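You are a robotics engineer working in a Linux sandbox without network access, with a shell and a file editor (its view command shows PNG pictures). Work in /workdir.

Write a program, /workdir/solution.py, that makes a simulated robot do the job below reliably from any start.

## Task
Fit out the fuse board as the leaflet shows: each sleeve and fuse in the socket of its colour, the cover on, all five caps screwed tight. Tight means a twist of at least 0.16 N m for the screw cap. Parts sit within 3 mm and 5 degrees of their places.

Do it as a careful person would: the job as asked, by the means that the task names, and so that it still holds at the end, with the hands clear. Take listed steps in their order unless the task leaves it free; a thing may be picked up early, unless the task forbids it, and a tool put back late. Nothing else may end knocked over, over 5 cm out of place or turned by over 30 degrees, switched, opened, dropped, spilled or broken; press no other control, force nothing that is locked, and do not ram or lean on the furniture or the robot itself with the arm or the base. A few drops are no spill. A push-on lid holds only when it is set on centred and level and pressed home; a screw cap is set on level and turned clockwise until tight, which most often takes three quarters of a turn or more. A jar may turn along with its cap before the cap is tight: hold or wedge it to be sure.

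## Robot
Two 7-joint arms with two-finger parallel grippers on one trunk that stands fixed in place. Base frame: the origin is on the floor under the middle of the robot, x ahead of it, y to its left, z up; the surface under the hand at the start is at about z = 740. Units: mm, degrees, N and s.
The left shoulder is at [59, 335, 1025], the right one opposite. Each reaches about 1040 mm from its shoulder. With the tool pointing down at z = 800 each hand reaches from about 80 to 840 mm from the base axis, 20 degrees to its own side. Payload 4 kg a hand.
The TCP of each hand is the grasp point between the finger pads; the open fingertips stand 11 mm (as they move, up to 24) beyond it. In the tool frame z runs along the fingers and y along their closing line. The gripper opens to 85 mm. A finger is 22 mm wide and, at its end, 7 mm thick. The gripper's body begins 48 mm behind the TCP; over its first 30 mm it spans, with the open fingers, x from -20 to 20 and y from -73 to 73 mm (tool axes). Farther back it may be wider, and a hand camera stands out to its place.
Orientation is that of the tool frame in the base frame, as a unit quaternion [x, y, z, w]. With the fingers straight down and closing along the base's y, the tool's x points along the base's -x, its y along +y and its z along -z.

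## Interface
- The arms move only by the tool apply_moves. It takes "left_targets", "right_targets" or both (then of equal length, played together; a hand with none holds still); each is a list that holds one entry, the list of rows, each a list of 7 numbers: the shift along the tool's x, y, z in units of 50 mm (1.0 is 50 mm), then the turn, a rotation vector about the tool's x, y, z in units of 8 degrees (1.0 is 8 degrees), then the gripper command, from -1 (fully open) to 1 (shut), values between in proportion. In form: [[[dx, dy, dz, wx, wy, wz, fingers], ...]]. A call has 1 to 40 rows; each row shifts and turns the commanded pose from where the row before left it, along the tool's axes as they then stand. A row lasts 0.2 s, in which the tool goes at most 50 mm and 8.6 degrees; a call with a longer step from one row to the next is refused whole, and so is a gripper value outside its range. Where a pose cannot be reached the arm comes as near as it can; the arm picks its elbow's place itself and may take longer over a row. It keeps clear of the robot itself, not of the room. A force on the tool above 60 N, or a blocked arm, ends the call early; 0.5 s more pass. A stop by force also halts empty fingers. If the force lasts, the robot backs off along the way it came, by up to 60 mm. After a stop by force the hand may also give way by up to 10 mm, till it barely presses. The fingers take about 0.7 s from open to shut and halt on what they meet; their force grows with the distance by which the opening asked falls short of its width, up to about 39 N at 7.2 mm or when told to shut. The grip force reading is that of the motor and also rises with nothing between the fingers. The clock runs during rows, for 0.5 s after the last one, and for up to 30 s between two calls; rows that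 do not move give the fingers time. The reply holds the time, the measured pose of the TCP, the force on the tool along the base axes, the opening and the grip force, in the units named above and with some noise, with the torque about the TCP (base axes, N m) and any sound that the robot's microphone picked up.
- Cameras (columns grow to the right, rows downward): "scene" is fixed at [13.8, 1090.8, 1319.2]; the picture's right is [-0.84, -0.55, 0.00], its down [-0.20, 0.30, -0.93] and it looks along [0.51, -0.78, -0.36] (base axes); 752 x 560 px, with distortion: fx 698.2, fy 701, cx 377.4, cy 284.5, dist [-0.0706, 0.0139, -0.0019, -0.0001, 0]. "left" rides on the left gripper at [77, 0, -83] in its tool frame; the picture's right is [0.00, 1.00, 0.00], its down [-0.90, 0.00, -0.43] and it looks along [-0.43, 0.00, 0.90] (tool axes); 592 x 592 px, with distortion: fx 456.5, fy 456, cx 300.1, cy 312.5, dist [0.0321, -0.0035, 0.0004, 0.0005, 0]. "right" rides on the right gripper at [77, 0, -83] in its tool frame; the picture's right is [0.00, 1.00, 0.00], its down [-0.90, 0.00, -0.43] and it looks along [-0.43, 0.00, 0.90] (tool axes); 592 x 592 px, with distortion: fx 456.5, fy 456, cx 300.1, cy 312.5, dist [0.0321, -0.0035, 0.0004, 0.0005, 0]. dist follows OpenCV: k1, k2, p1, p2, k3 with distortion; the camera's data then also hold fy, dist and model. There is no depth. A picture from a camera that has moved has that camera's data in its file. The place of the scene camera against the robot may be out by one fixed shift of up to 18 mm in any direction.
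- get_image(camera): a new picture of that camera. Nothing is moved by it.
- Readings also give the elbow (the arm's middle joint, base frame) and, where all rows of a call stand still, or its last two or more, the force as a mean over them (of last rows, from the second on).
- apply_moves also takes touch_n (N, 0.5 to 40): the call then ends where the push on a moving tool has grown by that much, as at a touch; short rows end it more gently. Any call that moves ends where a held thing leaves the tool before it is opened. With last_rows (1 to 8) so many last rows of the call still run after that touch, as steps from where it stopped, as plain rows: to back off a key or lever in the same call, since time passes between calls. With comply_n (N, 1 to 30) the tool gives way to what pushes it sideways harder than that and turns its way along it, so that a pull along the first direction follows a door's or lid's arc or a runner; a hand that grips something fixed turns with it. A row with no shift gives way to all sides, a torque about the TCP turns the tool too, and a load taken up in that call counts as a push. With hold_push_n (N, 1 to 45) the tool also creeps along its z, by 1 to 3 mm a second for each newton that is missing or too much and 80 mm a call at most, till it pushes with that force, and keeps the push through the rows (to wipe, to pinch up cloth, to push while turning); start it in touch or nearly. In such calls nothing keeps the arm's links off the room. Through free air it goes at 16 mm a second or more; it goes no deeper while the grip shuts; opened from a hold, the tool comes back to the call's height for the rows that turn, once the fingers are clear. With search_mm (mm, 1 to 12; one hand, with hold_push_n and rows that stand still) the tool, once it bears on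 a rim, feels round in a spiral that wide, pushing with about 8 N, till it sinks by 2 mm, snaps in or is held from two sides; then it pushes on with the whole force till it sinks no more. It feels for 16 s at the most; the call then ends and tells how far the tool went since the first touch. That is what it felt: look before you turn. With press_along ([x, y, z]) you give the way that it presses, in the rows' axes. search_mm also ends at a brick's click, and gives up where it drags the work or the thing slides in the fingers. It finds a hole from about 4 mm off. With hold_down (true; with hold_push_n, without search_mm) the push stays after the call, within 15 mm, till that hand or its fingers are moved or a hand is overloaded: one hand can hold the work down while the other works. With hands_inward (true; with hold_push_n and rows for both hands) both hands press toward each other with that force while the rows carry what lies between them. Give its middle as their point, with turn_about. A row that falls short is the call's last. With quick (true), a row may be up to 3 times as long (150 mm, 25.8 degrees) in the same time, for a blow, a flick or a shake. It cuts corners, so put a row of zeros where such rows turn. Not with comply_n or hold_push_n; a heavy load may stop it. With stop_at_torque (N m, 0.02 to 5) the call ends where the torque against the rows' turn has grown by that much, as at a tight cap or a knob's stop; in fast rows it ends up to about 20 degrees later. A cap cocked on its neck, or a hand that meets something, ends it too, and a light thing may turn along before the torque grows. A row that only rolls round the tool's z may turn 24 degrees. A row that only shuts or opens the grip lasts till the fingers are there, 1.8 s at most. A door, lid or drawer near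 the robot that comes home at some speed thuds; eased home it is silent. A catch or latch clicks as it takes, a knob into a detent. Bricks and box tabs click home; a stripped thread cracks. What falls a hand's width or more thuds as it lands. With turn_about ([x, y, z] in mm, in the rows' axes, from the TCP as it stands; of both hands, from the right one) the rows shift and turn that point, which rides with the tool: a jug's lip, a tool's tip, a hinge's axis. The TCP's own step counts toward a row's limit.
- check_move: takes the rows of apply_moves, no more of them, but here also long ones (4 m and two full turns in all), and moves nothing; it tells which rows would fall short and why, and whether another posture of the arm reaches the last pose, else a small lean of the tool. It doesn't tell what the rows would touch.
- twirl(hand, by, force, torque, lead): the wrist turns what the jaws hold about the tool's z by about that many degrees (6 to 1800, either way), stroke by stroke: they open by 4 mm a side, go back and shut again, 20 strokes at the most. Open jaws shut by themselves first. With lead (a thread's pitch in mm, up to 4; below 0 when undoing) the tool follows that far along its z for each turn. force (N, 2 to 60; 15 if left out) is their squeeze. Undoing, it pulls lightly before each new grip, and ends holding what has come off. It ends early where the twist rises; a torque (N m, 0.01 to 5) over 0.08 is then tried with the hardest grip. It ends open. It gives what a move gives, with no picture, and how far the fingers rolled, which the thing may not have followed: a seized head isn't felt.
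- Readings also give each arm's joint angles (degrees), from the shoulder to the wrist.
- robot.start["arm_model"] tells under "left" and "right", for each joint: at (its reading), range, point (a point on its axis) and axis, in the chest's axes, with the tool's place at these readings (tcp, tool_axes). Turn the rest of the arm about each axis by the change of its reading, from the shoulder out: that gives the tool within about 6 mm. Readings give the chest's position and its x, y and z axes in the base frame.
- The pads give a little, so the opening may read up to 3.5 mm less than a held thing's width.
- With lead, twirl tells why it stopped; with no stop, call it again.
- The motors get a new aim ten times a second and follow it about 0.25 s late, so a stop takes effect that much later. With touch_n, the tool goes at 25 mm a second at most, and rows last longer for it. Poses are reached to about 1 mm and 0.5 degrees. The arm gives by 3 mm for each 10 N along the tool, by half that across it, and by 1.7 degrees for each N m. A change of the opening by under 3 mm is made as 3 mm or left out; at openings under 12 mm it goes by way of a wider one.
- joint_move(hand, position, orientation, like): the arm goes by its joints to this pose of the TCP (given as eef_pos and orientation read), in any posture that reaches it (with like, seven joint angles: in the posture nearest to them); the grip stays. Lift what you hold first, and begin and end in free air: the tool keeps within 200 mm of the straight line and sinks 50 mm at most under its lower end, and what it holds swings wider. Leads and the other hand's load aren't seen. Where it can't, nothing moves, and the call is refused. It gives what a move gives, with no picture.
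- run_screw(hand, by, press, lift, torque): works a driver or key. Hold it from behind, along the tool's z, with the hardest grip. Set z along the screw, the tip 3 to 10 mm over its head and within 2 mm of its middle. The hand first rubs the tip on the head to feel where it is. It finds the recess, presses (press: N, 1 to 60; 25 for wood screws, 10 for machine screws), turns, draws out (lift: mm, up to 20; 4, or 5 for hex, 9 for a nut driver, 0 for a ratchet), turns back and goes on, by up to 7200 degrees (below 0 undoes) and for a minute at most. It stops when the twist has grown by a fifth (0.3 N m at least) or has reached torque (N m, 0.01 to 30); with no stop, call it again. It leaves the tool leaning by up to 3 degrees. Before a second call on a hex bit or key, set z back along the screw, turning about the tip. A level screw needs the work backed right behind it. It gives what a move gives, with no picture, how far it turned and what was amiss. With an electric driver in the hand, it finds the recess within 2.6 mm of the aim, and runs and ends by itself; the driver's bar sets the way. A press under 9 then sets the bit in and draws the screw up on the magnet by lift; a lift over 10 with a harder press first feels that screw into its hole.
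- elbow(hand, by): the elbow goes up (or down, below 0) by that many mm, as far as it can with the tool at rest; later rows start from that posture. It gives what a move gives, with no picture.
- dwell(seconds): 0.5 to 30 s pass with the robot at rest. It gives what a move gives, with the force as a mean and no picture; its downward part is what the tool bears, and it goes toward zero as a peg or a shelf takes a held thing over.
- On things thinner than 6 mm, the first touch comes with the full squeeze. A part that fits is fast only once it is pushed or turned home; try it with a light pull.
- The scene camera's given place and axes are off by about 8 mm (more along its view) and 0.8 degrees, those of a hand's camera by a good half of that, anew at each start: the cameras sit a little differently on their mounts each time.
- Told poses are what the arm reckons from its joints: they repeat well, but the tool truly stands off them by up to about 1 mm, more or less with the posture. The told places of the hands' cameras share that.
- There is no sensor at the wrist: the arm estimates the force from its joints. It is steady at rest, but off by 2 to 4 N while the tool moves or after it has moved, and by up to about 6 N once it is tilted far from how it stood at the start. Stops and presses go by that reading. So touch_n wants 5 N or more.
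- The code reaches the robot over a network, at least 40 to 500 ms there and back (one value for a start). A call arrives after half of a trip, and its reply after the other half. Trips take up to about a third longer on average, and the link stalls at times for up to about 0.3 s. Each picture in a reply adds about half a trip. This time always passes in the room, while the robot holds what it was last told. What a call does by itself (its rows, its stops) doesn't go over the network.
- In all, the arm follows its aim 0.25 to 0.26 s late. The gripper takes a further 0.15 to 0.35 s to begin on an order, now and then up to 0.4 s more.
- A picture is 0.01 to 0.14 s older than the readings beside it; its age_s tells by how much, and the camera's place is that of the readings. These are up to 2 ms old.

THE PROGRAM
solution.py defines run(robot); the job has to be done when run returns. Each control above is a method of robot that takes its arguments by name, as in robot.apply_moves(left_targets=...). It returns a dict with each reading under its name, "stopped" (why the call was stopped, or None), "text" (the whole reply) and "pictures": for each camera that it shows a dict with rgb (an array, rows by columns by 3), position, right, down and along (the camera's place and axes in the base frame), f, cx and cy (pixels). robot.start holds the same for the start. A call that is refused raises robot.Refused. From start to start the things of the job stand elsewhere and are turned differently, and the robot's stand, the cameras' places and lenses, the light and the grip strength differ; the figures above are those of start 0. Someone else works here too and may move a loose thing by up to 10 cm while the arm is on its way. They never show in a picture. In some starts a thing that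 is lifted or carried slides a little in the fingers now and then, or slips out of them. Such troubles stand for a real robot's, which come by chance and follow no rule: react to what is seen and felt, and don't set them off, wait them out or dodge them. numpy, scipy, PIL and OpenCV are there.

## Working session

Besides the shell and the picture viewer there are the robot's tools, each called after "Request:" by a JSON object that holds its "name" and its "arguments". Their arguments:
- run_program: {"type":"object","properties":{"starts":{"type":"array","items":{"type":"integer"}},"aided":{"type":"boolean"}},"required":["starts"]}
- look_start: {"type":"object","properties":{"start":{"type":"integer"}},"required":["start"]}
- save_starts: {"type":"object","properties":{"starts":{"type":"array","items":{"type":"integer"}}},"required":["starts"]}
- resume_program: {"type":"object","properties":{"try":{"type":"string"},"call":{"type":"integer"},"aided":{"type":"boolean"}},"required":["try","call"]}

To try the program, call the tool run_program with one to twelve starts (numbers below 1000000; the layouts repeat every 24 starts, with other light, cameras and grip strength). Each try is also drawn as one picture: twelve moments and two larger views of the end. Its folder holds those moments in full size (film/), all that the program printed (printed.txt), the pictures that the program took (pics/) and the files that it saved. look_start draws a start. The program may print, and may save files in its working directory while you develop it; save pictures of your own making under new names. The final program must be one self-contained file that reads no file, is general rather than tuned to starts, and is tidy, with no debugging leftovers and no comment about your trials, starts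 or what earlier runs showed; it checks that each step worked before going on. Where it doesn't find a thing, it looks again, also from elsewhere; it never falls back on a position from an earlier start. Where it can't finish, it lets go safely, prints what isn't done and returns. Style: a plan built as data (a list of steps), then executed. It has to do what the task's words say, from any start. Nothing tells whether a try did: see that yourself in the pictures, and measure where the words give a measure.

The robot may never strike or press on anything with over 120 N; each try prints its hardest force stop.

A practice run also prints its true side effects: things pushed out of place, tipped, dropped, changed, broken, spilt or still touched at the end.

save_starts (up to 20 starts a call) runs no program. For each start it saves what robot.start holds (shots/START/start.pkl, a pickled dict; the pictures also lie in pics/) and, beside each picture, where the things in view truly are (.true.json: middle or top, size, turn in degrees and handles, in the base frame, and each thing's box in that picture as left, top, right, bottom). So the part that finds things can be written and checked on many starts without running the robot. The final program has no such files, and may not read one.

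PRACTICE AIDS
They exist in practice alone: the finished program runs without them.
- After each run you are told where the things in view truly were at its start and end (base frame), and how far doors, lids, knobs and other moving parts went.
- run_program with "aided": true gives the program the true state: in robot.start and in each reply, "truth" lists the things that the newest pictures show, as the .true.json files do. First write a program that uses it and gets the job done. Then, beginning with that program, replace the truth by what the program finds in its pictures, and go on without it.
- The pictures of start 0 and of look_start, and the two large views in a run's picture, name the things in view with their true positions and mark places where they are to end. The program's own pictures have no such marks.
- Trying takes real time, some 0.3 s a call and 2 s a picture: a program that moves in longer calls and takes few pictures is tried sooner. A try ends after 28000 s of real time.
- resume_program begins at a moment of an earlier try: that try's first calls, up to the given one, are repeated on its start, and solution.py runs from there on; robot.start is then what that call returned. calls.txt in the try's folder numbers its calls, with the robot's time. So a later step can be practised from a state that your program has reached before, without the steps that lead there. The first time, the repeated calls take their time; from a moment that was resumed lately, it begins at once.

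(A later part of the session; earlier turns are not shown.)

Request:
{"name": "run_program", "arguments": {"starts": [6,8,9,10,11,12,13], "aided": true}}

```text
start 6: the program ran to its end; ended at 1332 s after 421 calls; force stops 0; side effects: none; picture: runs/024_start6/film.png
truly, at the start (base frame, mm): fuse cover middle [710.0, 22.0, 752.0], turned -91.0 degrees; green gauge sleeve middle [926.0, 284.0, 749.0], turned 77.0 degrees; six amp fuse middle [455.0, 132.0, 765.0], turned -129.0 degrees; red gauge sleeve middle [637.0, 437.0, 749.0], turned 28.0 degrees; ten amp fuse middle [766.0, 253.0, 765.0], turned 113.0 degrees; grey gauge sleeve middle [774.0, 4.0, 749.0], turned 159.0 degrees; sixteen amp fuse middle [549.0, 295.0, 765.0], turned -100.0 degrees; blue gauge sleeve middle [599.0, 301.0, 749.0], turned -66.0 degrees; twenty amp fuse middle [627.0, 371.0, 765.0], turned -131.0 degrees; yellow gauge sleeve middle [769.0, 354.0, 749.0], turned 101.0 degrees; twenty-five amp fuse middle [645.0, 263.0, 765.0], turned 40.0 degrees; screw cap middle [442.0, -164.0, 757.0], turned 59.0 degrees; screw cap middle [701.0, -191.0, 757.0], turned 137.0 degrees; screw cap middle [574.0, -422.0, 757.0], turned 1.0 degrees; screw cap middle [479.0, -239.0, 757.0], turned 101.0 degrees; screw cap middle [601.0, -271.0, 757.0], turned -138.0 degrees
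truly, at the end (base frame, mm): fuse cover middle [598.0, 19.0, 762.0], turned -90.0 degrees; six amp fuse middle [597.0, 140.0, 786.0], turned -129.0 degrees; ten amp fuse middle [597.0, 80.0, 786.0], turned 113.0 degrees; sixteen amp fuse middle [597.0, 19.0, 786.0], turned -100.0 degrees; blue gauge sleeve middle [598.0, -40.0, 766.0], turned -72.0 degrees; twenty amp fuse middle [598.0, -40.0, 786.0], turned -128.0 degrees; yellow gauge sleeve middle [597.0, -100.0, 766.0], turned 112.0 degrees; twenty-five amp fuse middle [598.0, -100.0, 786.0], turned 39.0 degrees; screw cap middle [598.0, 140.0, 792.0], turned -1.0 degrees; screw cap middle [598.0, 80.0, 792.0], turned -30.0 degrees; screw cap middle [598.0, -100.0, 792.0], turned 59.0 degrees; screw cap middle [598.0, 20.0, 792.0], turned 46.0 degrees; screw cap middle [598.0, -40.0, 792.0], turned 0.0 degrees; fuse holder middle [710.0, 335.0, 751.0], turned -90.0 degrees
The fuse board is fitted out.

start 8: the program ran to its end; ended at 1413 s after 474 calls; force stops 0; side effects: none; picture: runs/024_start8/film.png
truly, at the start (base frame, mm): fuse cover middle [764.0, 85.0, 752.0], turned -75.0 degrees; green gauge sleeve middle [507.0, 475.0, 749.0], turned 86.0 degrees; six amp fuse middle [468.0, 233.0, 765.0], turned -25.0 degrees; red gauge sleeve middle [683.0, 498.0, 749.0], turned -167.0 degrees; ten amp fuse middle [656.0, 339.0, 765.0], turned 37.0 degrees; grey gauge sleeve middle [576.0, 316.0, 749.0], turned -36.0 degrees; sixteen amp fuse middle [502.0, 178.0, 765.0], turned 161.0 degrees; blue gauge sleeve middle [927.0, 391.0, 749.0], turned -9.0 degrees; twenty amp fuse middle [837.0, 329.0, 765.0], turned 34.0 degrees; yellow gauge sleeve middle [412.0, 232.0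, 749.0], turned -160.0 degrees; twenty-five amp fuse middle [908.0, 457.0, 765.0], turned 1.0 degrees; screw cap middle [516.0, 27.0, 757.0], turned -180.0 degrees; screw cap middle [612.0, -321.0, 757.0], turned -87.0 degrees; screw cap middle [759.0, -160.0, 757.0], turned -7.0 degrees; screw cap middle [622.0, -228.0, 757.0], turned -54.0 degrees; screw cap middle [623.0, -150.0, 757.0], turned -79.0 degrees
truly, at the end (base frame, mm): fuse cover middle [648.0, 70.0, 762.0], turned -90.0 degrees; sixteen amp fuse middle [648.0, 70.0, 786.0], turned 164.0 degrees; twenty amp fuse middle [648.0, 10.0, 786.0], turned 34.0 degrees; yellow gauge sleeve middle [648.0, -50.0, 766.0], turned -143.0 degrees; twenty-five amp fuse middle [649.0, -50.0, 786.0], turned 1.0 degrees; screw cap middle [648.0, 190.0, 792.0], turned -55.0 degrees; screw cap middle [648.0, -50.0, 792.0], turned 61.0 degrees; screw cap middle [648.0, 70.0, 792.0], turned 13.0 degrees; screw cap middle [648.0, 10.0, 792.0], turned -6.0 degrees; screw cap middle [648.0, 130.0, 792.0], turned 17.0 degrees; fuse holder middle [760.0, 385.0, 751.0], turned -90.0 degrees
Trying again: the fingers did not get a proper hold of the sleeve.
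The fuse board is fitted out.

start 9: the program ran to its end; ended at 1355 s after 491 calls; force stops 0; side effects: none; picture: runs/024_start9/film.png
truly, at the start (base frame, mm): fuse cover middle [702.0, 118.0, 752.0], turned -90.0 degrees; green gauge sleeve middle [776.0, 275.0, 749.0], turned 125.0 degrees; six amp fuse middle [768.0, 231.0, 765.0], turned 94.0 degrees; red gauge sleeve middle [768.0, 319.0, 749.0], turned -1.0 degrees; ten amp fuse middle [582.0, 342.0, 765.0], turned -119.0 degrees; grey gauge sleeve middle [474.0, 185.0, 749.0], turned -107.0 degrees; sixteen amp fuse middle [792.0, 15.0, 765.0], turned 106.0 degrees; blue gauge sleeve middle [434.0, 464.0, 749.0], turned -143.0 degrees; twenty amp fuse middle [420.0, 163.0, 765.0], turned -6.0 degrees; yellow gauge sleeve middle [597.0, 420.0, 749.0], turned -99.0 degrees; twenty-five amp fuse middle [437.0, 413.0, 765.0], turned -148.0 degrees; screw cap middle [720.0, -220.0, 757.0], turned -21.0 degrees; screw cap middle [470.0, -209.0, 757.0], turned -38.0 degrees; screw cap middle [750.0, -93.0, 757.0], turned -113.0 degrees; screw cap middle [584.0, -245.0, 757.0], turned 106.0 degrees; screw cap middle [689.0, -328.0, 757.0], turned -110.0 degrees
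truly, at the end (base frame, mm): fuse cover middle [599.0, 120.0, 762.0], turned -90.0 degrees; ten amp fuse middle [598.0, 180.0, 786.0], turned -119.0 degrees; sixteen amp fuse middle [599.0, 120.0, 786.0], turned 106.0 degrees; twenty amp fuse middle [598.0, 60.0, 786.0], turned -6.0 degrees; twenty-five amp fuse middle [598.0, 0.0, 786.0], turned 122.0 degrees; screw cap middle [598.0, 120.0, 792.0], turned -12.0 degrees; screw cap middle [598.0, 180.0, 792.0], turned 0.0 degrees; screw cap middle [598.0, 60.0, 792.0], turned 59.0 degrees; screw cap middle [598.0, 0.0, 792.0], turned 75.0 degrees; fuse holder middle [710.0, 435.0, 751.0], turned -90.0 degrees
Trying again: the right arm has no way there.
The fuse board is fitted out.

start 10: the program ran to its end; ended at 1427 s after 486 calls; force stops 0; side effects: none; picture: runs/024_start10/film.png
truly, at the start (base frame, mm): fuse cover middle [764.0, -61.0, 752.0], turned -84.0 degrees; green gauge sleeve middle [472.0, 101.0, 749.0], turned 162.0 degrees; six amp fuse middle [902.0, 403.0, 765.0], turned -120.0 degrees; red gauge sleeve middle [663.0, 234.0, 749.0], turned -40.0 degrees; ten amp fuse middle [623.0, 143.0, 765.0], turned -77.0 degrees; grey gauge sleeve middle [436.0, -12.0, 749.0], turned -73.0 degrees; sixteen amp fuse middle [847.0, 223.0, 765.0], turned 112.0 degrees; blue gauge sleeve middle [410.0, 117.0, 749.0], turned -77.0 degrees; twenty amp fuse middle [662.0, 277.0, 765.0], turned -1.0 degrees; yellow gauge sleeve middle [605.0, 235.0, 749.0], turned -84.0 degrees; twenty-five amp fuse middle [522.0, 135.0, 765.0], turned -56.0 degrees; screw cap middle [537.0, -48.0, 757.0], turned -17.0 degrees; screw cap middle [501.0, -184.0, 757.0], turned -1.0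 degrees; screw cap middle [686.0, -386.0, 757.0], turned 12.0 degrees; screw cap middle [751.0, -445.0, 757.0], turned -132.0 degrees; screw cap middle [525.0, -456.0, 757.0], turned -140.0 degrees
truly, at the end (base frame, mm): fuse cover middle [647.0, -138.0, 765.0], turned -90.0 degrees; six amp fuse middle [648.0, 41.0, 786.0], turned -120.0 degrees; ten amp fuse middle [647.0, -20.0, 786.0], turned -77.0 degrees; sixteen amp fuse middle [648.0, -80.0, 786.0], turned 112.0 degrees; blue gauge sleeve middle [648.0, -139.0, 766.0], turned -68.0 degrees; yellow gauge sleeve middle [648.0, -199.0, 766.0], turned -82.0 degrees; twenty-five amp fuse middle [648.0, -200.0, 786.0], turned -56.0 degrees; screw cap middle [648.0, 40.0, 792.0], turned 1.0 degrees; screw cap middle [648.0, -20.0, 792.0], turned 5.0 degrees; screw cap middle [648.0, -80.0, 792.0], turned 0.0 degrees; screw cap middle [648.0, -140.0, 792.0], turned 17.0 degrees; screw cap middle [648.0, -200.0, 792.0], turned 46.0 degrees
The fuse board is fitted out.

start 11: the program ran to its end; ended at 1256 s after 433 calls; force stops 0; side effects: none; picture: runs/024_start11/film.png
truly, at the start (base frame, mm): fuse cover middle [708.0, -51.0, 752.0], turned -93.0 degrees; green gauge sleeve middle [634.0, 261.0, 749.0], turned -26.0 degrees; six amp fuse middle [747.0, 162.0, 765.0], turned -42.0 degrees; red gauge sleeve middle [798.0, 417.0, 749.0], turned -4.0 degrees; ten amp fuse middle [432.0, 168.0, 765.0], turned 171.0 degrees; grey gauge sleeve middle [641.0, 214.0, 749.0], turned 30.0 degrees; sixteen amp fuse middle [566.0, 254.0, 765.0], turned -135.0 degrees; blue gauge sleeve middle [784.0, 248.0, 749.0], turned 114.0 degrees; twenty amp fuse middle [686.0, 173.0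, 765.0], turned -161.0 degrees; yellow gauge sleeve middle [591.0, 383.0, 749.0], turned 62.0 degrees; twenty-five amp fuse middle [857.0, 294.0, 765.0], turned -56.0 degrees; screw cap middle [800.0, -291.0, 757.0], turned 147.0 degrees; screw cap middle [616.0, -432.0, 757.0], turned -79.0 degrees; screw cap middle [516.0, -269.0, 757.0], turned 46.0 degrees; screw cap middle [481.0, -154.0, 757.0], turned 167.0 degrees; screw cap middle [647.0, -346.0, 757.0], turned 67.0 degrees
truly, at the end (base frame, mm): fuse cover middle [598.0, 21.0, 762.0], turned -90.0 degrees; six amp fuse middle [598.0, 140.0, 786.0], turned -42.0 degrees; ten amp fuse middle [599.0, 80.0, 786.0], turned 171.0 degrees; sixteen amp fuse middle [598.0, 20.0, 786.0], turned -135.0 degrees; blue gauge sleeve middle [598.0, -40.0, 766.0], turned 104.0 degrees; twenty amp fuse middle [598.0, -40.0, 786.0], turned -144.0 degrees; yellow gauge sleeve middle [598.0, -101.0, 766.0], turned 66.0 degrees; twenty-five amp fuse middle [598.0, -101.0, 786.0], turned -56.0 degrees; screw cap middle [598.0, 20.0, 792.0], turned -15.0 degrees; screw cap middle [598.0, -100.0, 792.0], turned 73.0 degrees; screw cap middle [598.0, 80.0, 792.0], turned 0.0 degrees; screw cap middle [598.0, 140.0, 792.0], turned 31.0 degrees; screw cap middle [598.0, -40.0, 792.0], turned 111.0 degrees; fuse holder middle [710.0, 335.0, 751.0], turned -90.0 degrees
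Trying again: the right arm did not get there: stopped in row 5 (right hand): the held thing left the tool; the commanded pose is now the measured one.
The fuse board is fitted out.

start 12: the program ran to its end; ended at 1562 s after 554 calls; force stops 0; side effects: none; picture: runs/024_start12/film.png
truly, at the start (base frame, mm): fuse cover middle [699.0, -67.0, 752.0], turned -87.0 degrees; green gauge sleeve middle [431.0, 80.0, 749.0], turned 82.0 degrees; six amp fuse middle [811.0, 199.0, 765.0], turned 126.0 degrees; red gauge sleeve middle [497.0, 383.0, 749.0], turned -101.0 degrees; ten amp fuse middle [584.0, 179.0, 765.0], turned -48.0 degrees; grey gauge sleeve middle [637.0, 265.0, 749.0], turned -150.0 degrees; sixteen amp fuse middle [780.0, -15.0, 765.0], turned 166.0 degrees; blue gauge sleeve middle [816.0, 279.0, 749.0], turned -65.0 degrees; twenty amp fuse middle [769.0, 89.0, 765.0], turned 21.0 degrees; yellow gauge sleeve middle [621.0, 328.0, 749.0], turned -97.0 degrees; twenty-five amp fuse middle [452.0, 298.0, 765.0], turned -116.0 degrees; screw cap middle [426.0, -98.0, 757.0], turned -85.0 degrees; screw cap middle [695.0, -427.0, 757.0], turned 36.0 degrees; screw cap middle [537.0, -412.0, 757.0], turned -51.0 degrees; screw cap middle [704.0, -325.0, 757.0], turned 62.0 degrees; screw cap middle [607.0, -288.0, 757.0], turned -27.0 degrees
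truly, at the end (base frame, mm): fuse cover middle [597.0, -79.0, 762.0], turned -90.0 degrees; screw cap middle [598.0, 40.0, 792.0], turned 134.0 degrees; screw cap middle [598.0, -200.0, 792.0], turned 75.0 degrees; screw cap middle [598.0, -140.0, 792.0], turned 149.0 degrees; screw cap middle [598.0, -80.0, 792.0], turned -59.0 degrees; screw cap middle [598.0, -20.0, 792.0], turned -67.0 degrees
Trying again: the right arm did not get there: stopped in row 8 (right hand): the held thing left the tool; the commanded pose is now the measured one.
Trying again: the right arm did not get there: stopped in row 7 (right hand): the held thing left the tool; the commanded pose is now the measured one.
The fuse board is fitted out.

start 13: the program ran to its end; ended at 1317 s after 446 calls; force stops 0; side effects: none; picture: runs/024_start13/film.png
truly, at the start (base frame, mm): fuse cover middle [760.0, -30.0, 752.0], turned -89.0 degrees; green gauge sleeve middle [843.0, 353.0, 749.0], turned -145.0 degrees; six amp fuse middle [486.0, 348.0, 765.0], turned -101.0 degrees; red gauge sleeve middle [898.0, 366.0, 749.0], turned 111.0 degrees; ten amp fuse middle [439.0, 130.0, 765.0], turned 92.0 degrees; grey gauge sleeve middle [533.0, 1.0, 749.0], turned 115.0 degrees; sixteen amp fuse middle [701.0, -116.0, 765.0], turned 93.0 degrees; blue gauge sleeve middle [568.0, 277.0, 749.0], turned 28.0 degrees; twenty amp fuse middle [633.0, 456.0, 765.0], turned -118.0 degrees; yellow gauge sleeve middle [444.0, 26.0, 749.0], turned -166.0 degrees; twenty-five amp fuse middle [627.0, 211.0, 765.0], turned 43.0 degrees; screw cap middle [726.0, -322.0, 757.0], turned 156.0 degrees; screw cap middle [596.0, -328.0, 757.0], turned -33.0 degrees;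 screw cap middle [493.0, -80.0, 757.0], turned 45.0 degrees; screw cap middle [772.0, -410.0, 757.0], turned 107.0 degrees; screw cap middle [761.0, -248.0, 757.0], turned 176.0 degrees
truly, at the end (base frame, mm): fuse cover middle [648.0, -29.0, 762.0], turned -90.0 degrees; six amp fuse middle [649.0, 90.0, 786.0], turned -162.0 degrees; ten amp fuse middle [649.0, 30.0, 786.0], turned 91.0 degrees; grey gauge sleeve middle [648.0, -30.0, 766.0], turned 109.0 degrees; sixteen amp fuse middle [649.0, -30.0, 786.0], turned 93.0 degrees; blue gauge sleeve middle [649.0, -90.0, 766.0], turned 35.0 degrees; twenty amp fuse middle [648.0, -90.0, 786.0], turned -118.0 degrees; screw cap middle [648.0, -30.0, 792.0], turned 2.0 degrees; screw cap middle [648.0, -90.0, 792.0], turned 1.0 degrees; screw cap middle [648.0, 90.0, 792.0], turned -104.0 degrees; screw cap middle [648.0, -150.0, 792.0], turned -58.0 degrees; screw cap middle [648.0, 30.0, 792.0], turned 2.0 degrees
The fuse board is fitted out.
```

```bash
cd /workdir; python dev/an.py 024 140 12
```

```text
== 024_start10 takes 18 stages 2 surveys 2 rolls 890! 17 880! 11 900! 2 860 910! 1 |  486  1427 cpu 59 real 708 mem 281 DONE
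   ( 155   329 take  cover l [764.8 -60.5 752. ] yaw 276 tilt 37 open 67 w 54.4 hold [24.  -0.  34.1] lag [0.6 0.1)
 157   332   held SLID d [3.4 0.  4.5] ang 1.6  was err [-1.7 65.3  0.1] tilt 0
 159   334   held  d [0. 0. 0.] ang 0.0 same was err [-0.8 59.7 -0.2] tilt 1
 164   359   SEARCH ["left joints allow a turn about the tool's z of: [130.0, -290.0]", 'the left tool went since the first touch: [-0.8, 1.
 164   359   lower FAILED yaw 269 tilt 36 at [649.9 -34.9 779.4] off [-1.2  1.5  0.8]  
 167   362   held  d [0. 0. 0.] ang 0.0 same was err [ 2.  59.6  2.5] tilt 3
 172   387   SEARCH ["left joints allow a turn about the tool's z of: [130.0, -290.0]", 'the left tool went since the first touch: [-1.5, -0
   ( 270   598 take  cap r [538.  -48.7 757. ] yaw 28 tilt -12 open 47 w 34.4 hold [-0.2 -0.  16.9] lag [-0.1  0.1)
 272   603   held  d [0. 0. 0.] ang 0.0 same was err [2.  0.4 0.9] tilt 0
   ( 345   908 take  cap r [ 686.1 -386.7  757. ] yaw 57 tilt -12 open 47 w 34.0 hold [-7.7  0.  14.4] lag [ 0.1 -)
 347   914   held  d [0. 0. 0.] ang 0.0 same was err [ 1.7 -0.6  1.4] tilt 0
   ( 382  1068 take  cap r [ 751.3 -445.5  757. ] yaw 3 tilt 25 open 63 w 50.0 hold [-0.2  0.   9.4] lag [-0.4 -0.)
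== 024_start11 takes 20 stages 3 surveys 1 rolls 872 886 860 886 872 |  433  1256 cpu 62 real 614 mem 286 DONE
   ( 170   346 take  cover r [708.  -51.6 752. ] yaw 87 tilt 12 open 67 w 54.0 hold [-0.4 -0.  16.5] lag [-0.4 -0.)
 172   349   held SLID d [-1.9  0.   6.4] ang 0.8  was err [-0.1  0.2  5.7] tilt 0
   ( 331   821 take  cap r [ 800.3 -290.5  757. ] yaw 12 tilt 50 open 47 w 34.4 hold [ 5.2 -0.  19. ] lag [ 0.3  1)
 332   822   STOP apply_moves stopped in row 5 (right hand): the held thing left the tool; the commanded pose is now the measured one
 332   822 >>> Trying again: the right arm did not get there: stopped in row 5 (right hand): the held thing left the tool; the commanded pos
 335   825   found  cap [ 809.3 -294.8  765. ] [ 0.  0. -1.]
== 024_start12 takes 22 stages 4 surveys 4 rolls 860 872 872 872 872 |  554  1562 cpu 82 real 700 mem 291 DONE
   ( 285   635 take  cap r [425.1 -97.4 757. ] yaw -40 tilt -35 open 47 w 34.6 hold [-6.8 -0.  17.2] lag [-0.2  0.)
 286   637   STOP apply_moves stopped in row 8 (right hand): the held thing left the tool; the commanded pose is now the measured one
 286   637 >>> Trying again: the right arm did not get there: stopped in row 8 (right hand): the held thing left the tool; the commanded pos
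 292   650   height None err [141.6 110.6  36. ] tilt 180
 318   696   found  cap [456.5 -69.9 765. ] [ 0.  0. -1.]
 320   705   MOVED  cap [ 607.3 -287.7  757. ] [ 603.9 -283.1  757. ]
   ( 342   758 take  cap l [429.8   3.1 757. ] yaw -0 tilt -25 open 47 w 33.3 hold [-0.7  0.  12.5] lag [-0.8 -0.2)
 364   884   LOST  cap [ 603.9 -283.1  757. ]
 390   927   found  cap [ 607.2 -288.3  757. ] [-0.5 -0.9  0. ]
   ( 449  1200 take  cap r [ 536.6 -412.   757. ] yaw -6 tilt -25 open 47 w 34.6 hold [-12.9  -0.   23.4] lag [-0.)
 450  1202   STOP apply_moves stopped in row 7 (right hand): the held thing left the tool; the commanded pose is now the measured one
 450  1202 >>> Trying again: the right arm did not get there: stopped in row 7 (right hand): the held thing left the tool; the commanded pos
== 024_start13 takes 19 stages 3 surveys 1 rolls 860 890! 1 890! 2 871 871 |  446  1317 cpu 64 real 573 mem 290 DONE
   ( 362   909 take  cap r [ 725.7 -322.5  757. ] yaw -159 tilt -25 open 47 w 34.5 hold [-7.2 -0.  15.6] lag [-0. )
 364   916   held SLID d [ 0.9  0.  -2.1] ang 0.3  was err [-0.1  0.1  0.1] tilt 0
 366   918   held  d [0. 0. 0.] ang 0.0 same was err [-1.5 -0.1  2. ] tilt 0
== 024_start6 takes 18 stages 2 surveys 1 rolls 872 910! 17 867 730! 193 877 |  421  1332 cpu 61 real 613 mem 291 DONE
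== 024_start8 takes 18 stages 2 surveys 2 rolls 871 871 900! 1 890! 17 890! 1 |  474  1412 cpu 60 real 615 mem 285 DONE
  51   131 >>> Trying again: the fingers did not get a proper hold of the sleeve.
  55   136   LOST green sleeve [507.4 474.3 749.5]
  81   178   found green sleeve [425.1 437.9 749.5] [0. 0. 1.]
   ( 293   624 take  cap l [516.2  27.1 757. ] yaw -135 tilt -35 open 47 w 34.5 hold [-6.6  0.  16.9] lag [-0.2  0)
 295   632   held SLID d [ 0.8  0.  -3.3] ang 3.8  was err [ 1.4  0.6 -0. ] tilt 3
 297   636   held  d [0. 0. 0.] ang 0.0 same was err [-0.5  0.3  2.2] tilt 1
== 024_start9 takes 20 stages 3 surveys 2 rolls 920! 21 871 871 910! 17 860 |  491  1355 cpu 65 real 665 mem 289 DONE
   ( 256   498 take  cap r [749.5 -92.6 757. ] yaw 22 tilt 25 open 63 w 50.4 hold [-0.2 -0.  10.3] lag [-0.2  0.1 )
 268   522   LOST  cap [430.   0. 757.]
 294   562   found  cap [430.2 -10.6 757. ] [1. 0. 0.]
   ( 302   579 take  cap r [429.9 -10.8 757. ] yaw 0 tilt -25 open 47 w 33.1 hold [-7.6  0.  15.9] lag [-0.5 -0.3 )
 313   602 >>> Trying again: the right arm has no way there.
   ( 320   617 take  cap l [598.3 240.  801. ] yaw 0 tilt 0 open 47 w 33.6 hold [-0.   0.  20.8] lag [-0.1 -0.1 -0)
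 322   619   held SLID d [ 6.6  0.  11.2] ang 2.7  was err [-6.2  0.4 12.7] tilt 3
heights {'sleeve': '-1.0..1.0', 'cover': '-1.0..2.5', 'fuse': '-1.5..1.5', 'cap': '-0.5..2.0', 'capT': '0.0..2.0'}
lower off {'sleeve': '[-0.6 -0.6 -4. ]..[ 1.1  1.  -0.3]', 'cover': '[-1.2 -0.3 -3.1]..[ 0.5  0.7 -0.4]', 'fuse': '[-1.  -0.7 -3.8]..[ 0.8  1.1 -2.6]', 'cap': '[-1.  -0.8 -4.6]..[ 1.   1.3 -1.5]'}
```

```bash
cd /workdir; ls; ls runs | tail -20; wc -l src/*
```

```text
data
dev
exp
pics
runs
shots
solution.py
src
start0
view
019_start4
020_start1
020_start2
020_start4
020_start7
021_start7
022_start7
023_start1
023_start2
023_start3
023_start5
023_start6
023_start7
024_start10
024_start11
024_start12
024_start13
024_start6
024_start8
024_start9
   68 src/a_base.py
  325 src/b_arm.py
  178 src/c_view.py
  147 src/d_board.py
  270 src/e_shapes.py
  107 src/f_world.py
  176 src/g_plan.py
  312 src/h_job.py
 1583 total
```

```bash
cd /workdir; cat src/a_base.py src/b_arm.py
```

```text
"""Fit out a fuse board: gauge sleeves, cover, fuses and screw caps, in the leaflet's order.

Lengths are in mm and angles in degrees, in the robot's base frame unless said otherwise.
"""
import itertools
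from dataclasses import dataclass, replace
from functools import lru_cache

import cv2
import numpy as np
from scipy import ndimage
from scipy.optimize import least_squares
from scipy.spatial.transform import Rotation

TABLE = 740.0
AREA = np.array([[200.0, -760.0], [1160.0, 760.0]])     # the part of the table that is watched
UP = np.array([0.0, 0.0, 1.0])
LEVEL = np.eye(3)[:2]


class Trouble(Exception):
    """Something did not go as intended; the text says what."""


def turn(vector):
    """The rotation matrix of a rotation vector."""
    return Rotation.from_rotvec(vector, degrees=True).as_matrix()


def turn_vector(matrix):
    return Rotation.from_matrix(matrix).as_rotvec(degrees=True)


def norm(vector):
    return np.linalg.norm(vector, axis=-1)


def unit(vector):
    return vector / np.maximum(norm(vector), 1e-9)[..., None]


def wrap(angle):
    return (angle + 180.0) % 360.0 - 180.0


def heading(angle):
    """The level unit vector that points at this angle."""
    angle = np.radians(angle)
    return np.stack([np.cos(angle), np.sin(angle), 0.0 * angle], -1)


def bearing(vector):
    return float(np.degrees(np.arctan2(vector[1], vector[0])))


def angle_between(a, b):
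    return float(np.degrees(np.arccos(np.clip(a @ b, -1.0, 1.0))))


def box(x, y, z):
    """The corners of a box with these ranges."""
    return np.array(list(itertools.product(x, y, z)), float)


def circle(radius, count, z=0.0):
    return radius * heading((np.arange(count) + 0.5) * 360.0 / count) + UP * z


# --------------------------------------------------------------------------- the gripper

OPEN = 85.0
PAD = 11.0          # half a finger's width


def fingertip(width):
    """How far the fingertips stand beyond the TCP at this opening."""
    return 11.0 + 0.95 * (np.sqrt(57.15 ** 2 - (max(width, 21.0) / 2 - 4.9) ** 2) - 43.0)


def finger_boxes(width):
    """The x, y and z ranges, in the tool frame, of the boxes that the two fingers fill."""
    inner, tip = width / 2, fingertip(width)
    one = [((-PAD, PAD), (inner, inner + 7), (tip - 38, tip)),
           ((-8, 8), (inner + 7, inner + 14), (tip - 40, tip - 4)),
           ((-19, 19), (min(inner + 4, 20), inner + 22), (tip - 60, tip - 38)),
           ((-15, 15), (inner + 22, inner + 33), (tip - 70, tip - 41))]
    return one + [(x, (-y[1], -y[0]), z) for x, y, z in one]


def box_points(boxes, spacing):
    """Points all over the faces of boxes that are given by their ranges."""
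    grids = [box(*(np.linspace(low, high, int((high - low) // spacing) + 2) for low, high in ranges))
             for ranges in boxes]
    return np.vstack([grid[((grid == grid.min(0)) | (grid == grid.max(0))).any(1)] for grid in grids])


@lru_cache(maxsize=None)
def finger_points(*widths):
    return box_points([ranges for width in widths for ranges in finger_boxes(width)], 8.0)


BODY = np.vstack([      # points on the gripper's body, its camera and the wrist
    box_points([((-22, 22), (-45, 45), (-100, -46)), ((-17, 17), (-75, 75), (-90, -57)),
                ((-56, -30), (-19, 19), (-119, -79)), ((66, 100), (-24, 24), (-116, -76)),
                ((30, 80), (-48, 48), (-190, -110))], 16.0),
    *(circle(47.0, 16, z) for z in np.arange(-98.0, -330.0, -20.0))])


@dataclass
class Pose:
    """A tool pose whose closing line is level.

    At tilt 0 the fingers point down and the camera stands out toward yaw; a positive tilt
    swings the fingers toward yaw.
    """
    pos: np.ndarray
    yaw: float
    tilt: float = 0.0

    @property
    def rot(self):
        cy, sy = np.cos(np.radians(self.yaw)), np.sin(np.radians(self.yaw))
        ct, st = np.cos(np.radians(self.tilt)), np.sin(np.radians(self.tilt))
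        return np.array([[cy * ct, sy, cy * st], [sy * ct, -cy, sy * st], [st, 0.0, -ct]])

    @staticmethod
    def of(pos, rot):
        return Pose(np.array(pos, float), bearing([-rot[1, 1], rot[0, 1]]), bearing([-rot[2, 2], rot[2, 0]]))

    def carries(self, points):
        return self.pos + points @ self.rot.T

    def moved(self, shift):
        return replace(self, pos=self.pos + shift)

    def at_height(self, z):
        return replace(self, pos=np.array([self.pos[0], self.pos[1], z]))


class Terrain:
    """How high things stand on the table, as maps in which they are widened by each of MARGINS."""
    MARGINS = (2, 5, 10)
    LOOSE = TABLE + 56.0        # a loose part that was put somewhere unseen stays below this

    def __init__(self, solids):
        self.maps = np.full((len(self.MARGINS), *(AREA[1] - AREA[0]).astype(int)), TABLE, np.float32)
        for points in sorted(solids, key=lambda points: points[:, 2].max()):
            hull = cv2.convexHull(np.rint(points[:, :2] - AREA[0])[:, ::-1].astype(np.int32))
            for heights, margin in zip(self.maps, self.MARGINS):
                cv2.fillConvexPoly(heights, hull, float(points[:, 2].max()))
                cv2.polylines(heights, [hull], True, float(points[:, 2].max()), 2 * margin)

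    def heights(self, points):
        x, y = np.clip((points[:, :2] - AREA[0] + 0.5).astype(int), 0, np.array(self.maps.shape[1:]) - 1).T
        return self.maps[:, x, y]

    def headroom(self, points, floor=TABLE):
        """By how much these points clear each of the maps."""
        return (points[:, 2] - np.maximum(self.heights(points), floor)).min(1)


# ------------------------------------------------------------------------------ the arms

ELBOW_UP = [0, 30, 0, 85, 0, 65, 0]
JOINT_LIMITS = np.array([[-165, -118, -110, 16, -125, -113, -168], [165, 118, 110, 143, 125, 113, 168]])
UPPER_ARM, FOREARM, WRIST = 420.8, 314.4, 309.5


class Arm:
    """The geometry of one arm, to foresee what it reaches and how it follows a path."""

    def __init__(self, start, side):
        model = start["arm_model"][side]
        self.rest, self.axes = np.array(model["at"]), unit(np.array(model["axis"]))
        self.points = np.array(model["point"]) + start["chest position"]
        self.tcp = np.array(model["tcp"]) + start["chest position"]
        self.tool = Rotation.from_quat(start[side + "_orientation"]).as_matrix()
        self.shoulder = self.points[1]
        side_sign = np.sign(self.shoulder[1])
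        self.home = Pose(np.array([480.0, 620.0 * side_sign, 980.0]), 20.0 * side_sign)

    def outward(self, pos):
        return bearing(pos - self.shoulder)

    def roll(self, pose):
        """How far the tool is turned away from the direction in which the arm reaches out."""
        return wrap(pose.yaw - self.outward(pose.pos))

    def strain(self, pose):
        """How awkward a pose is with the elbow up: from 0 (easy) to over 1 (out of reach)."""
        along = pose.rot[:, 2]
        reach = pose.pos - WRIST * along - self.shoulder
        distance = norm(reach)
        if not 290.0 < distance < 724.0:
            return 9.0
        ahead = (UPPER_ARM ** 2 - FOREARM ** 2 + distance ** 2) / (2 * distance)
        raised = unit(UP - reach * reach[2] / distance ** 2)
        elbow = ahead * reach / distance + np.sqrt(UPPER_ARM ** 2 - ahead ** 2) * raised
        bend = angle_between(unit(reach - elbow), along)
        return max((distance - 600.0) / 125.0, (400.0 - distance) / 115.0, (bend - 60.0) / 52.0,
                   (abs(self.roll(pose)) - 60.0) / 120.0, 0.0)

    def forward(self, joints):
        """The tool's position and rotation, and their rates per joint (in metres and radians)."""
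        rot, shift, points, axes = np.eye(3), np.zeros(3), [], []
        for point, axis, step in zip(self.points, self.axes, turn(self.axes * (joints - self.rest)[:, None])):
            points.append(rot @ point + shift)
            axes.append(rot @ axis)
            rot = rot @ step
            shift = points[-1] - rot @ point
        pos = rot @ self.tcp + shift
        return pos, rot @ self.tool, np.vstack([np.cross(axes, pos - points).T / 1000.0, np.transpose(axes)])

    def follow(self, joints, poses):
        """The joints after these poses, by least motion; None if one would whip round or reach its limit."""
        low, high = np.minimum(JOINT_LIMITS[0], joints - 1.0), np.maximum(JOINT_LIMITS[1], joints + 1.0)
        for pose in poses:
            before = joints
            for share in (0.5, 1.0, 1.0):
                pos, rot, rates = self.forward(joints)
                gap = np.append((pose.pos - pos) / 1000.0, np.radians(turn_vector(pose.rot @ rot.T)))
                step = rates.T @ np.linalg.solve(rates @ rates.T + 1e-5 * np.eye(6), gap)
                joints = joints + share * np.degrees(step)
            if norm(gap) > 0.02 or np.abs(joints - before).max() > 24.0 or ((joints < low) | (joints > high)).any():
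                return None
        return joints

    def track(self, waypoints, step=40.0):
        """Poses, one a row, on straight lines through the waypoints; the wrist never turns past its back."""
        poses = []
        for start, end in zip(waypoints, waypoints[1:]):
            yaw = self.roll(end) - self.roll(start) + wrap(self.outward(end.pos) - self.outward(start.pos))
            tilt, shift = end.tilt - start.tilt, end.pos - start.pos
            count = int(np.ceil(max(norm(shift) / step, np.hypot(yaw, tilt) / min(step, 7.5)) - 1e-6))
            poses += [Pose(start.pos + shift * k / count, start.yaw + yaw * k / count, start.tilt + tilt * k / count)
                      for k in range(1, count + 1)]
        return poses or waypoints[-1:]

    def ways_out(self, pose):
        """Ways from a pose to easier ones: none, stood upright, or squared up and then stood upright."""
        out = self.outward(pose.pos)
        easy = self.shoulder + heading(out) * np.clip(norm((pose.pos - self.shoulder)[:2]), 470.0, 600.0)
        return [[pose], [pose, Pose(easy, pose.yaw)], [pose, replace(pose, yaw=out), Pose(easy, out)]]

    def route(self, joints, start, goal, terrain, width, load=()):
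        """Poses that lead up, across and down to the goal, and the joints then; None if there is no way."""
        bulk = np.vstack([BODY, finger_points(round(width)), *load])
        ways = sorted(itertools.product(self.ways_out(start), self.ways_out(goal)), key=lambda way: len(sum(way, [])))
        for first, last in ways:
            across = [pose.at_height(TABLE) for pose in first + last[::-1]]
            room = min(terrain.headroom(pose.carries(bulk), terrain.LOOSE)[-1]
                       for pose in across[:1] + self.track(across, 25.0))
            lowest = max(TABLE + 10.0 - room, min(start.pos[2], goal.pos[2]))
            for height in (lowest, lowest + 70.0) if room > -260.0 else ():
                across = [pose.at_height(height) for pose in across]
                ends = [pose.at_height(max(height, pose.pos[2])) for pose in (start, goal)]
                poses = self.track([start, ends[0]] + across[1:-1] + [ends[1], goal])
                after = self.follow(joints, poses)
                if after is not None:
                    return poses, after
        return None


class Hand:
    """One arm at work: its readings, the pose it was last told, its moves and its camera."""

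    def __init__(self, robot, side):
        self.robot, self.side, self.arm = robot, side, Arm(robot.start, side)
        self.opening = OPEN
        self.mount = np.zeros(6)    # how the camera sits off its told place: shift and turn
        self.bias = np.zeros(3)     # how the arm stands off its told place
        self.gains = np.ones(3)     # the camera's white balance
        self.aim = np.zeros(3), np.eye(3)       # the commanded position and rotation
        self.take(robot.start)
        self.home_joints = self.joints
        self.camera_at = (robot.start["pictures"][side]["position"] - self.pos) @ self.rot

    def take(self, reply, aim=None):
        """Note the readings. They also stand in for the commanded pose where that is off them."""
        self.reply = reply
        self.pos = reply[self.side + "_eef_pos"] + self.bias
        self.rot = Rotation.from_quat(reply[self.side + "_orientation"]).as_matrix()
        self.joints = np.array(reply[self.side + "_joint angles"])
        self.width = reply[self.side + "_grip_width"]
        pos, rot = (aim.pos, aim.rot) if aim else (self.pos, self.aim[1])
        self.aim = (pos if norm(pos - self.pos) < 3.0 else self.pos,
                    rot if norm(turn_vector(rot.T @ self.rot)) < 1.0 else self.rot)

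    def is_at(self, pose, slack):
        return norm(pose.pos - self.pos) < slack and norm(turn_vector(pose.rot.T @ self.rot)) < slack / 2

    @property
    def pose(self):
        return Pose.of(*self.aim)

    def rows(self, poses):
        pos, rot = self.aim
        fingers = float(np.clip(1.0 - 2 * self.opening / OPEN, -1.0, 1.0))
        rows = []
        for pose in poses:
            shift, spin = rot.T @ (pose.pos - pos), turn_vector(rot.T @ pose.rot)
            rows.append([*(shift / 50.0).tolist(), *(spin / 8.0).tolist(), fingers])
            pos, rot = pose.pos, pose.rot
        return rows

    def play(self, poses, **options):
        """Go through these poses, one a row. Gives the reason if the move was stopped."""
        for first in range(0, len(poses), 40):
            part = poses[first:first + 40]
            reply = self.robot.apply_moves(**{self.side + "_targets": [self.rows(part)]}, **options)
            self.take(reply, None if reply["stopped"] else part[-1])
            if reply["stopped"]:
                return reply["stopped"]
            if not self.is_at(part[-1], 30.0):
                raise Trouble(f"the {self.side} arm fell short")
        return None

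    def go(self, poses):
        """Go through these poses in free air and come to rest."""
        stopped = self.play(poses + poses[-1:] * 2)
        if not stopped and not self.is_at(poses[-1], 3.0):
            stopped = self.play(self.arm.track([self.pose, poses[-1]]) + poses[-1:] * 2)
        if stopped or not self.is_at(poses[-1], 6.0):
            raise Trouble(f"the {self.side} arm did not get there: {stopped or 'it fell short'}")

    def move(self, *waypoints, step=40.0):
        self.go(self.arm.track([self.pose, *waypoints], step))

    def travel(self, goal, terrain, load=()):
        """Go to the goal over the top of things. A load is given as points in the tool frame."""
        route = self.arm.route(self.joints, self.pose, goal, terrain, self.width, load)
        if route is None and not len(load):
            self.park(terrain)
            route = self.arm.route(self.joints, self.pose, goal, terrain, self.width)
        if route is None:
            raise Trouble(f"the {self.side} arm has no way there")
        self.go(route[0])

    def joints_at(self, goal, terrain, width):
        """The joints that the empty hand would come to at the goal, from here or from home; or None."""
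        route = (self.arm.route(self.joints, self.pose, goal, terrain, width)
                 or self.arm.route(self.home_joints, self.arm.home, goal, terrain, width))
        return route[1] if route else None

    def park(self, terrain):
        """Take the empty hand out of the way and leave the arm in its natural posture."""
        home = self.arm.home
        if not self.is_at(home, 10.0):
            route = self.arm.route(self.joints, self.pose, home, terrain, self.width)
            if route:
                self.go(route[0])
            elif self.pos[2] < home.pos[2] - 30.0:
                back = heading(self.arm.outward(self.pos)) * max(norm((self.pos - self.arm.shoulder)[:2]) - 600.0, 0.0)
                self.move(self.pose.moved(UP * 70.0), self.pose.at_height(home.pos[2]).moved(-back))
        if not self.is_at(home, 10.0) or np.abs(self.joints[[2, 4]]).max() > 30.0:
            self.reposture(home)
        self.home_joints = self.joints

    def feel(self, goal, force=6.0, step=2.0):
        """Creep toward the goal till something is touched. Gives whether it was."""
        return bool(self.play(self.arm.track([self.pose, goal], step), touch_n=force))

    def settle(self, pose):
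        """Come to rest at a pose and make up for what the arm lags behind it. Gives that lag."""
        self.play([pose] * 2)
        lag = pose.pos - self.pos
        self.play([pose.moved(lag)] * 3)
        return lag

    def wriggle(self):
        """Press down lightly and feel round till the held thing drops into its hole."""
        self.play([self.pose] * 3, hold_push_n=8.0, search_mm=4.0, press_along=(-UP @ self.rot).tolist())
        self.take(self.reply)

    def twirl(self, by, torque):
        """Turn what is between the fingers along its thread. Gives the reason if it was stopped."""
        self.take(self.robot.twirl(hand=self.side, by=by, force=15.0, torque=torque, lead=np.sign(by) * LEAD))
        return self.reply["stopped"]

    def grip(self, opening):
        self.opening = opening
        self.play([self.pose] * 3)

    def reposture(self, pose):
        """Go to the pose by the joints, ending with the elbow up and the wrist unwound."""
        quaternion = Rotation.from_matrix(pose.rot).as_quat().tolist()
        self.take(self.robot.joint_move(hand=self.side, position=(pose.pos - self.bias).tolist(),
                                        orientation=quaternion, like=ELBOW_UP), pose)

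    def look(self):
        return View(self.robot.get_image(camera=self.side)["pictures"][self.side], self)
```

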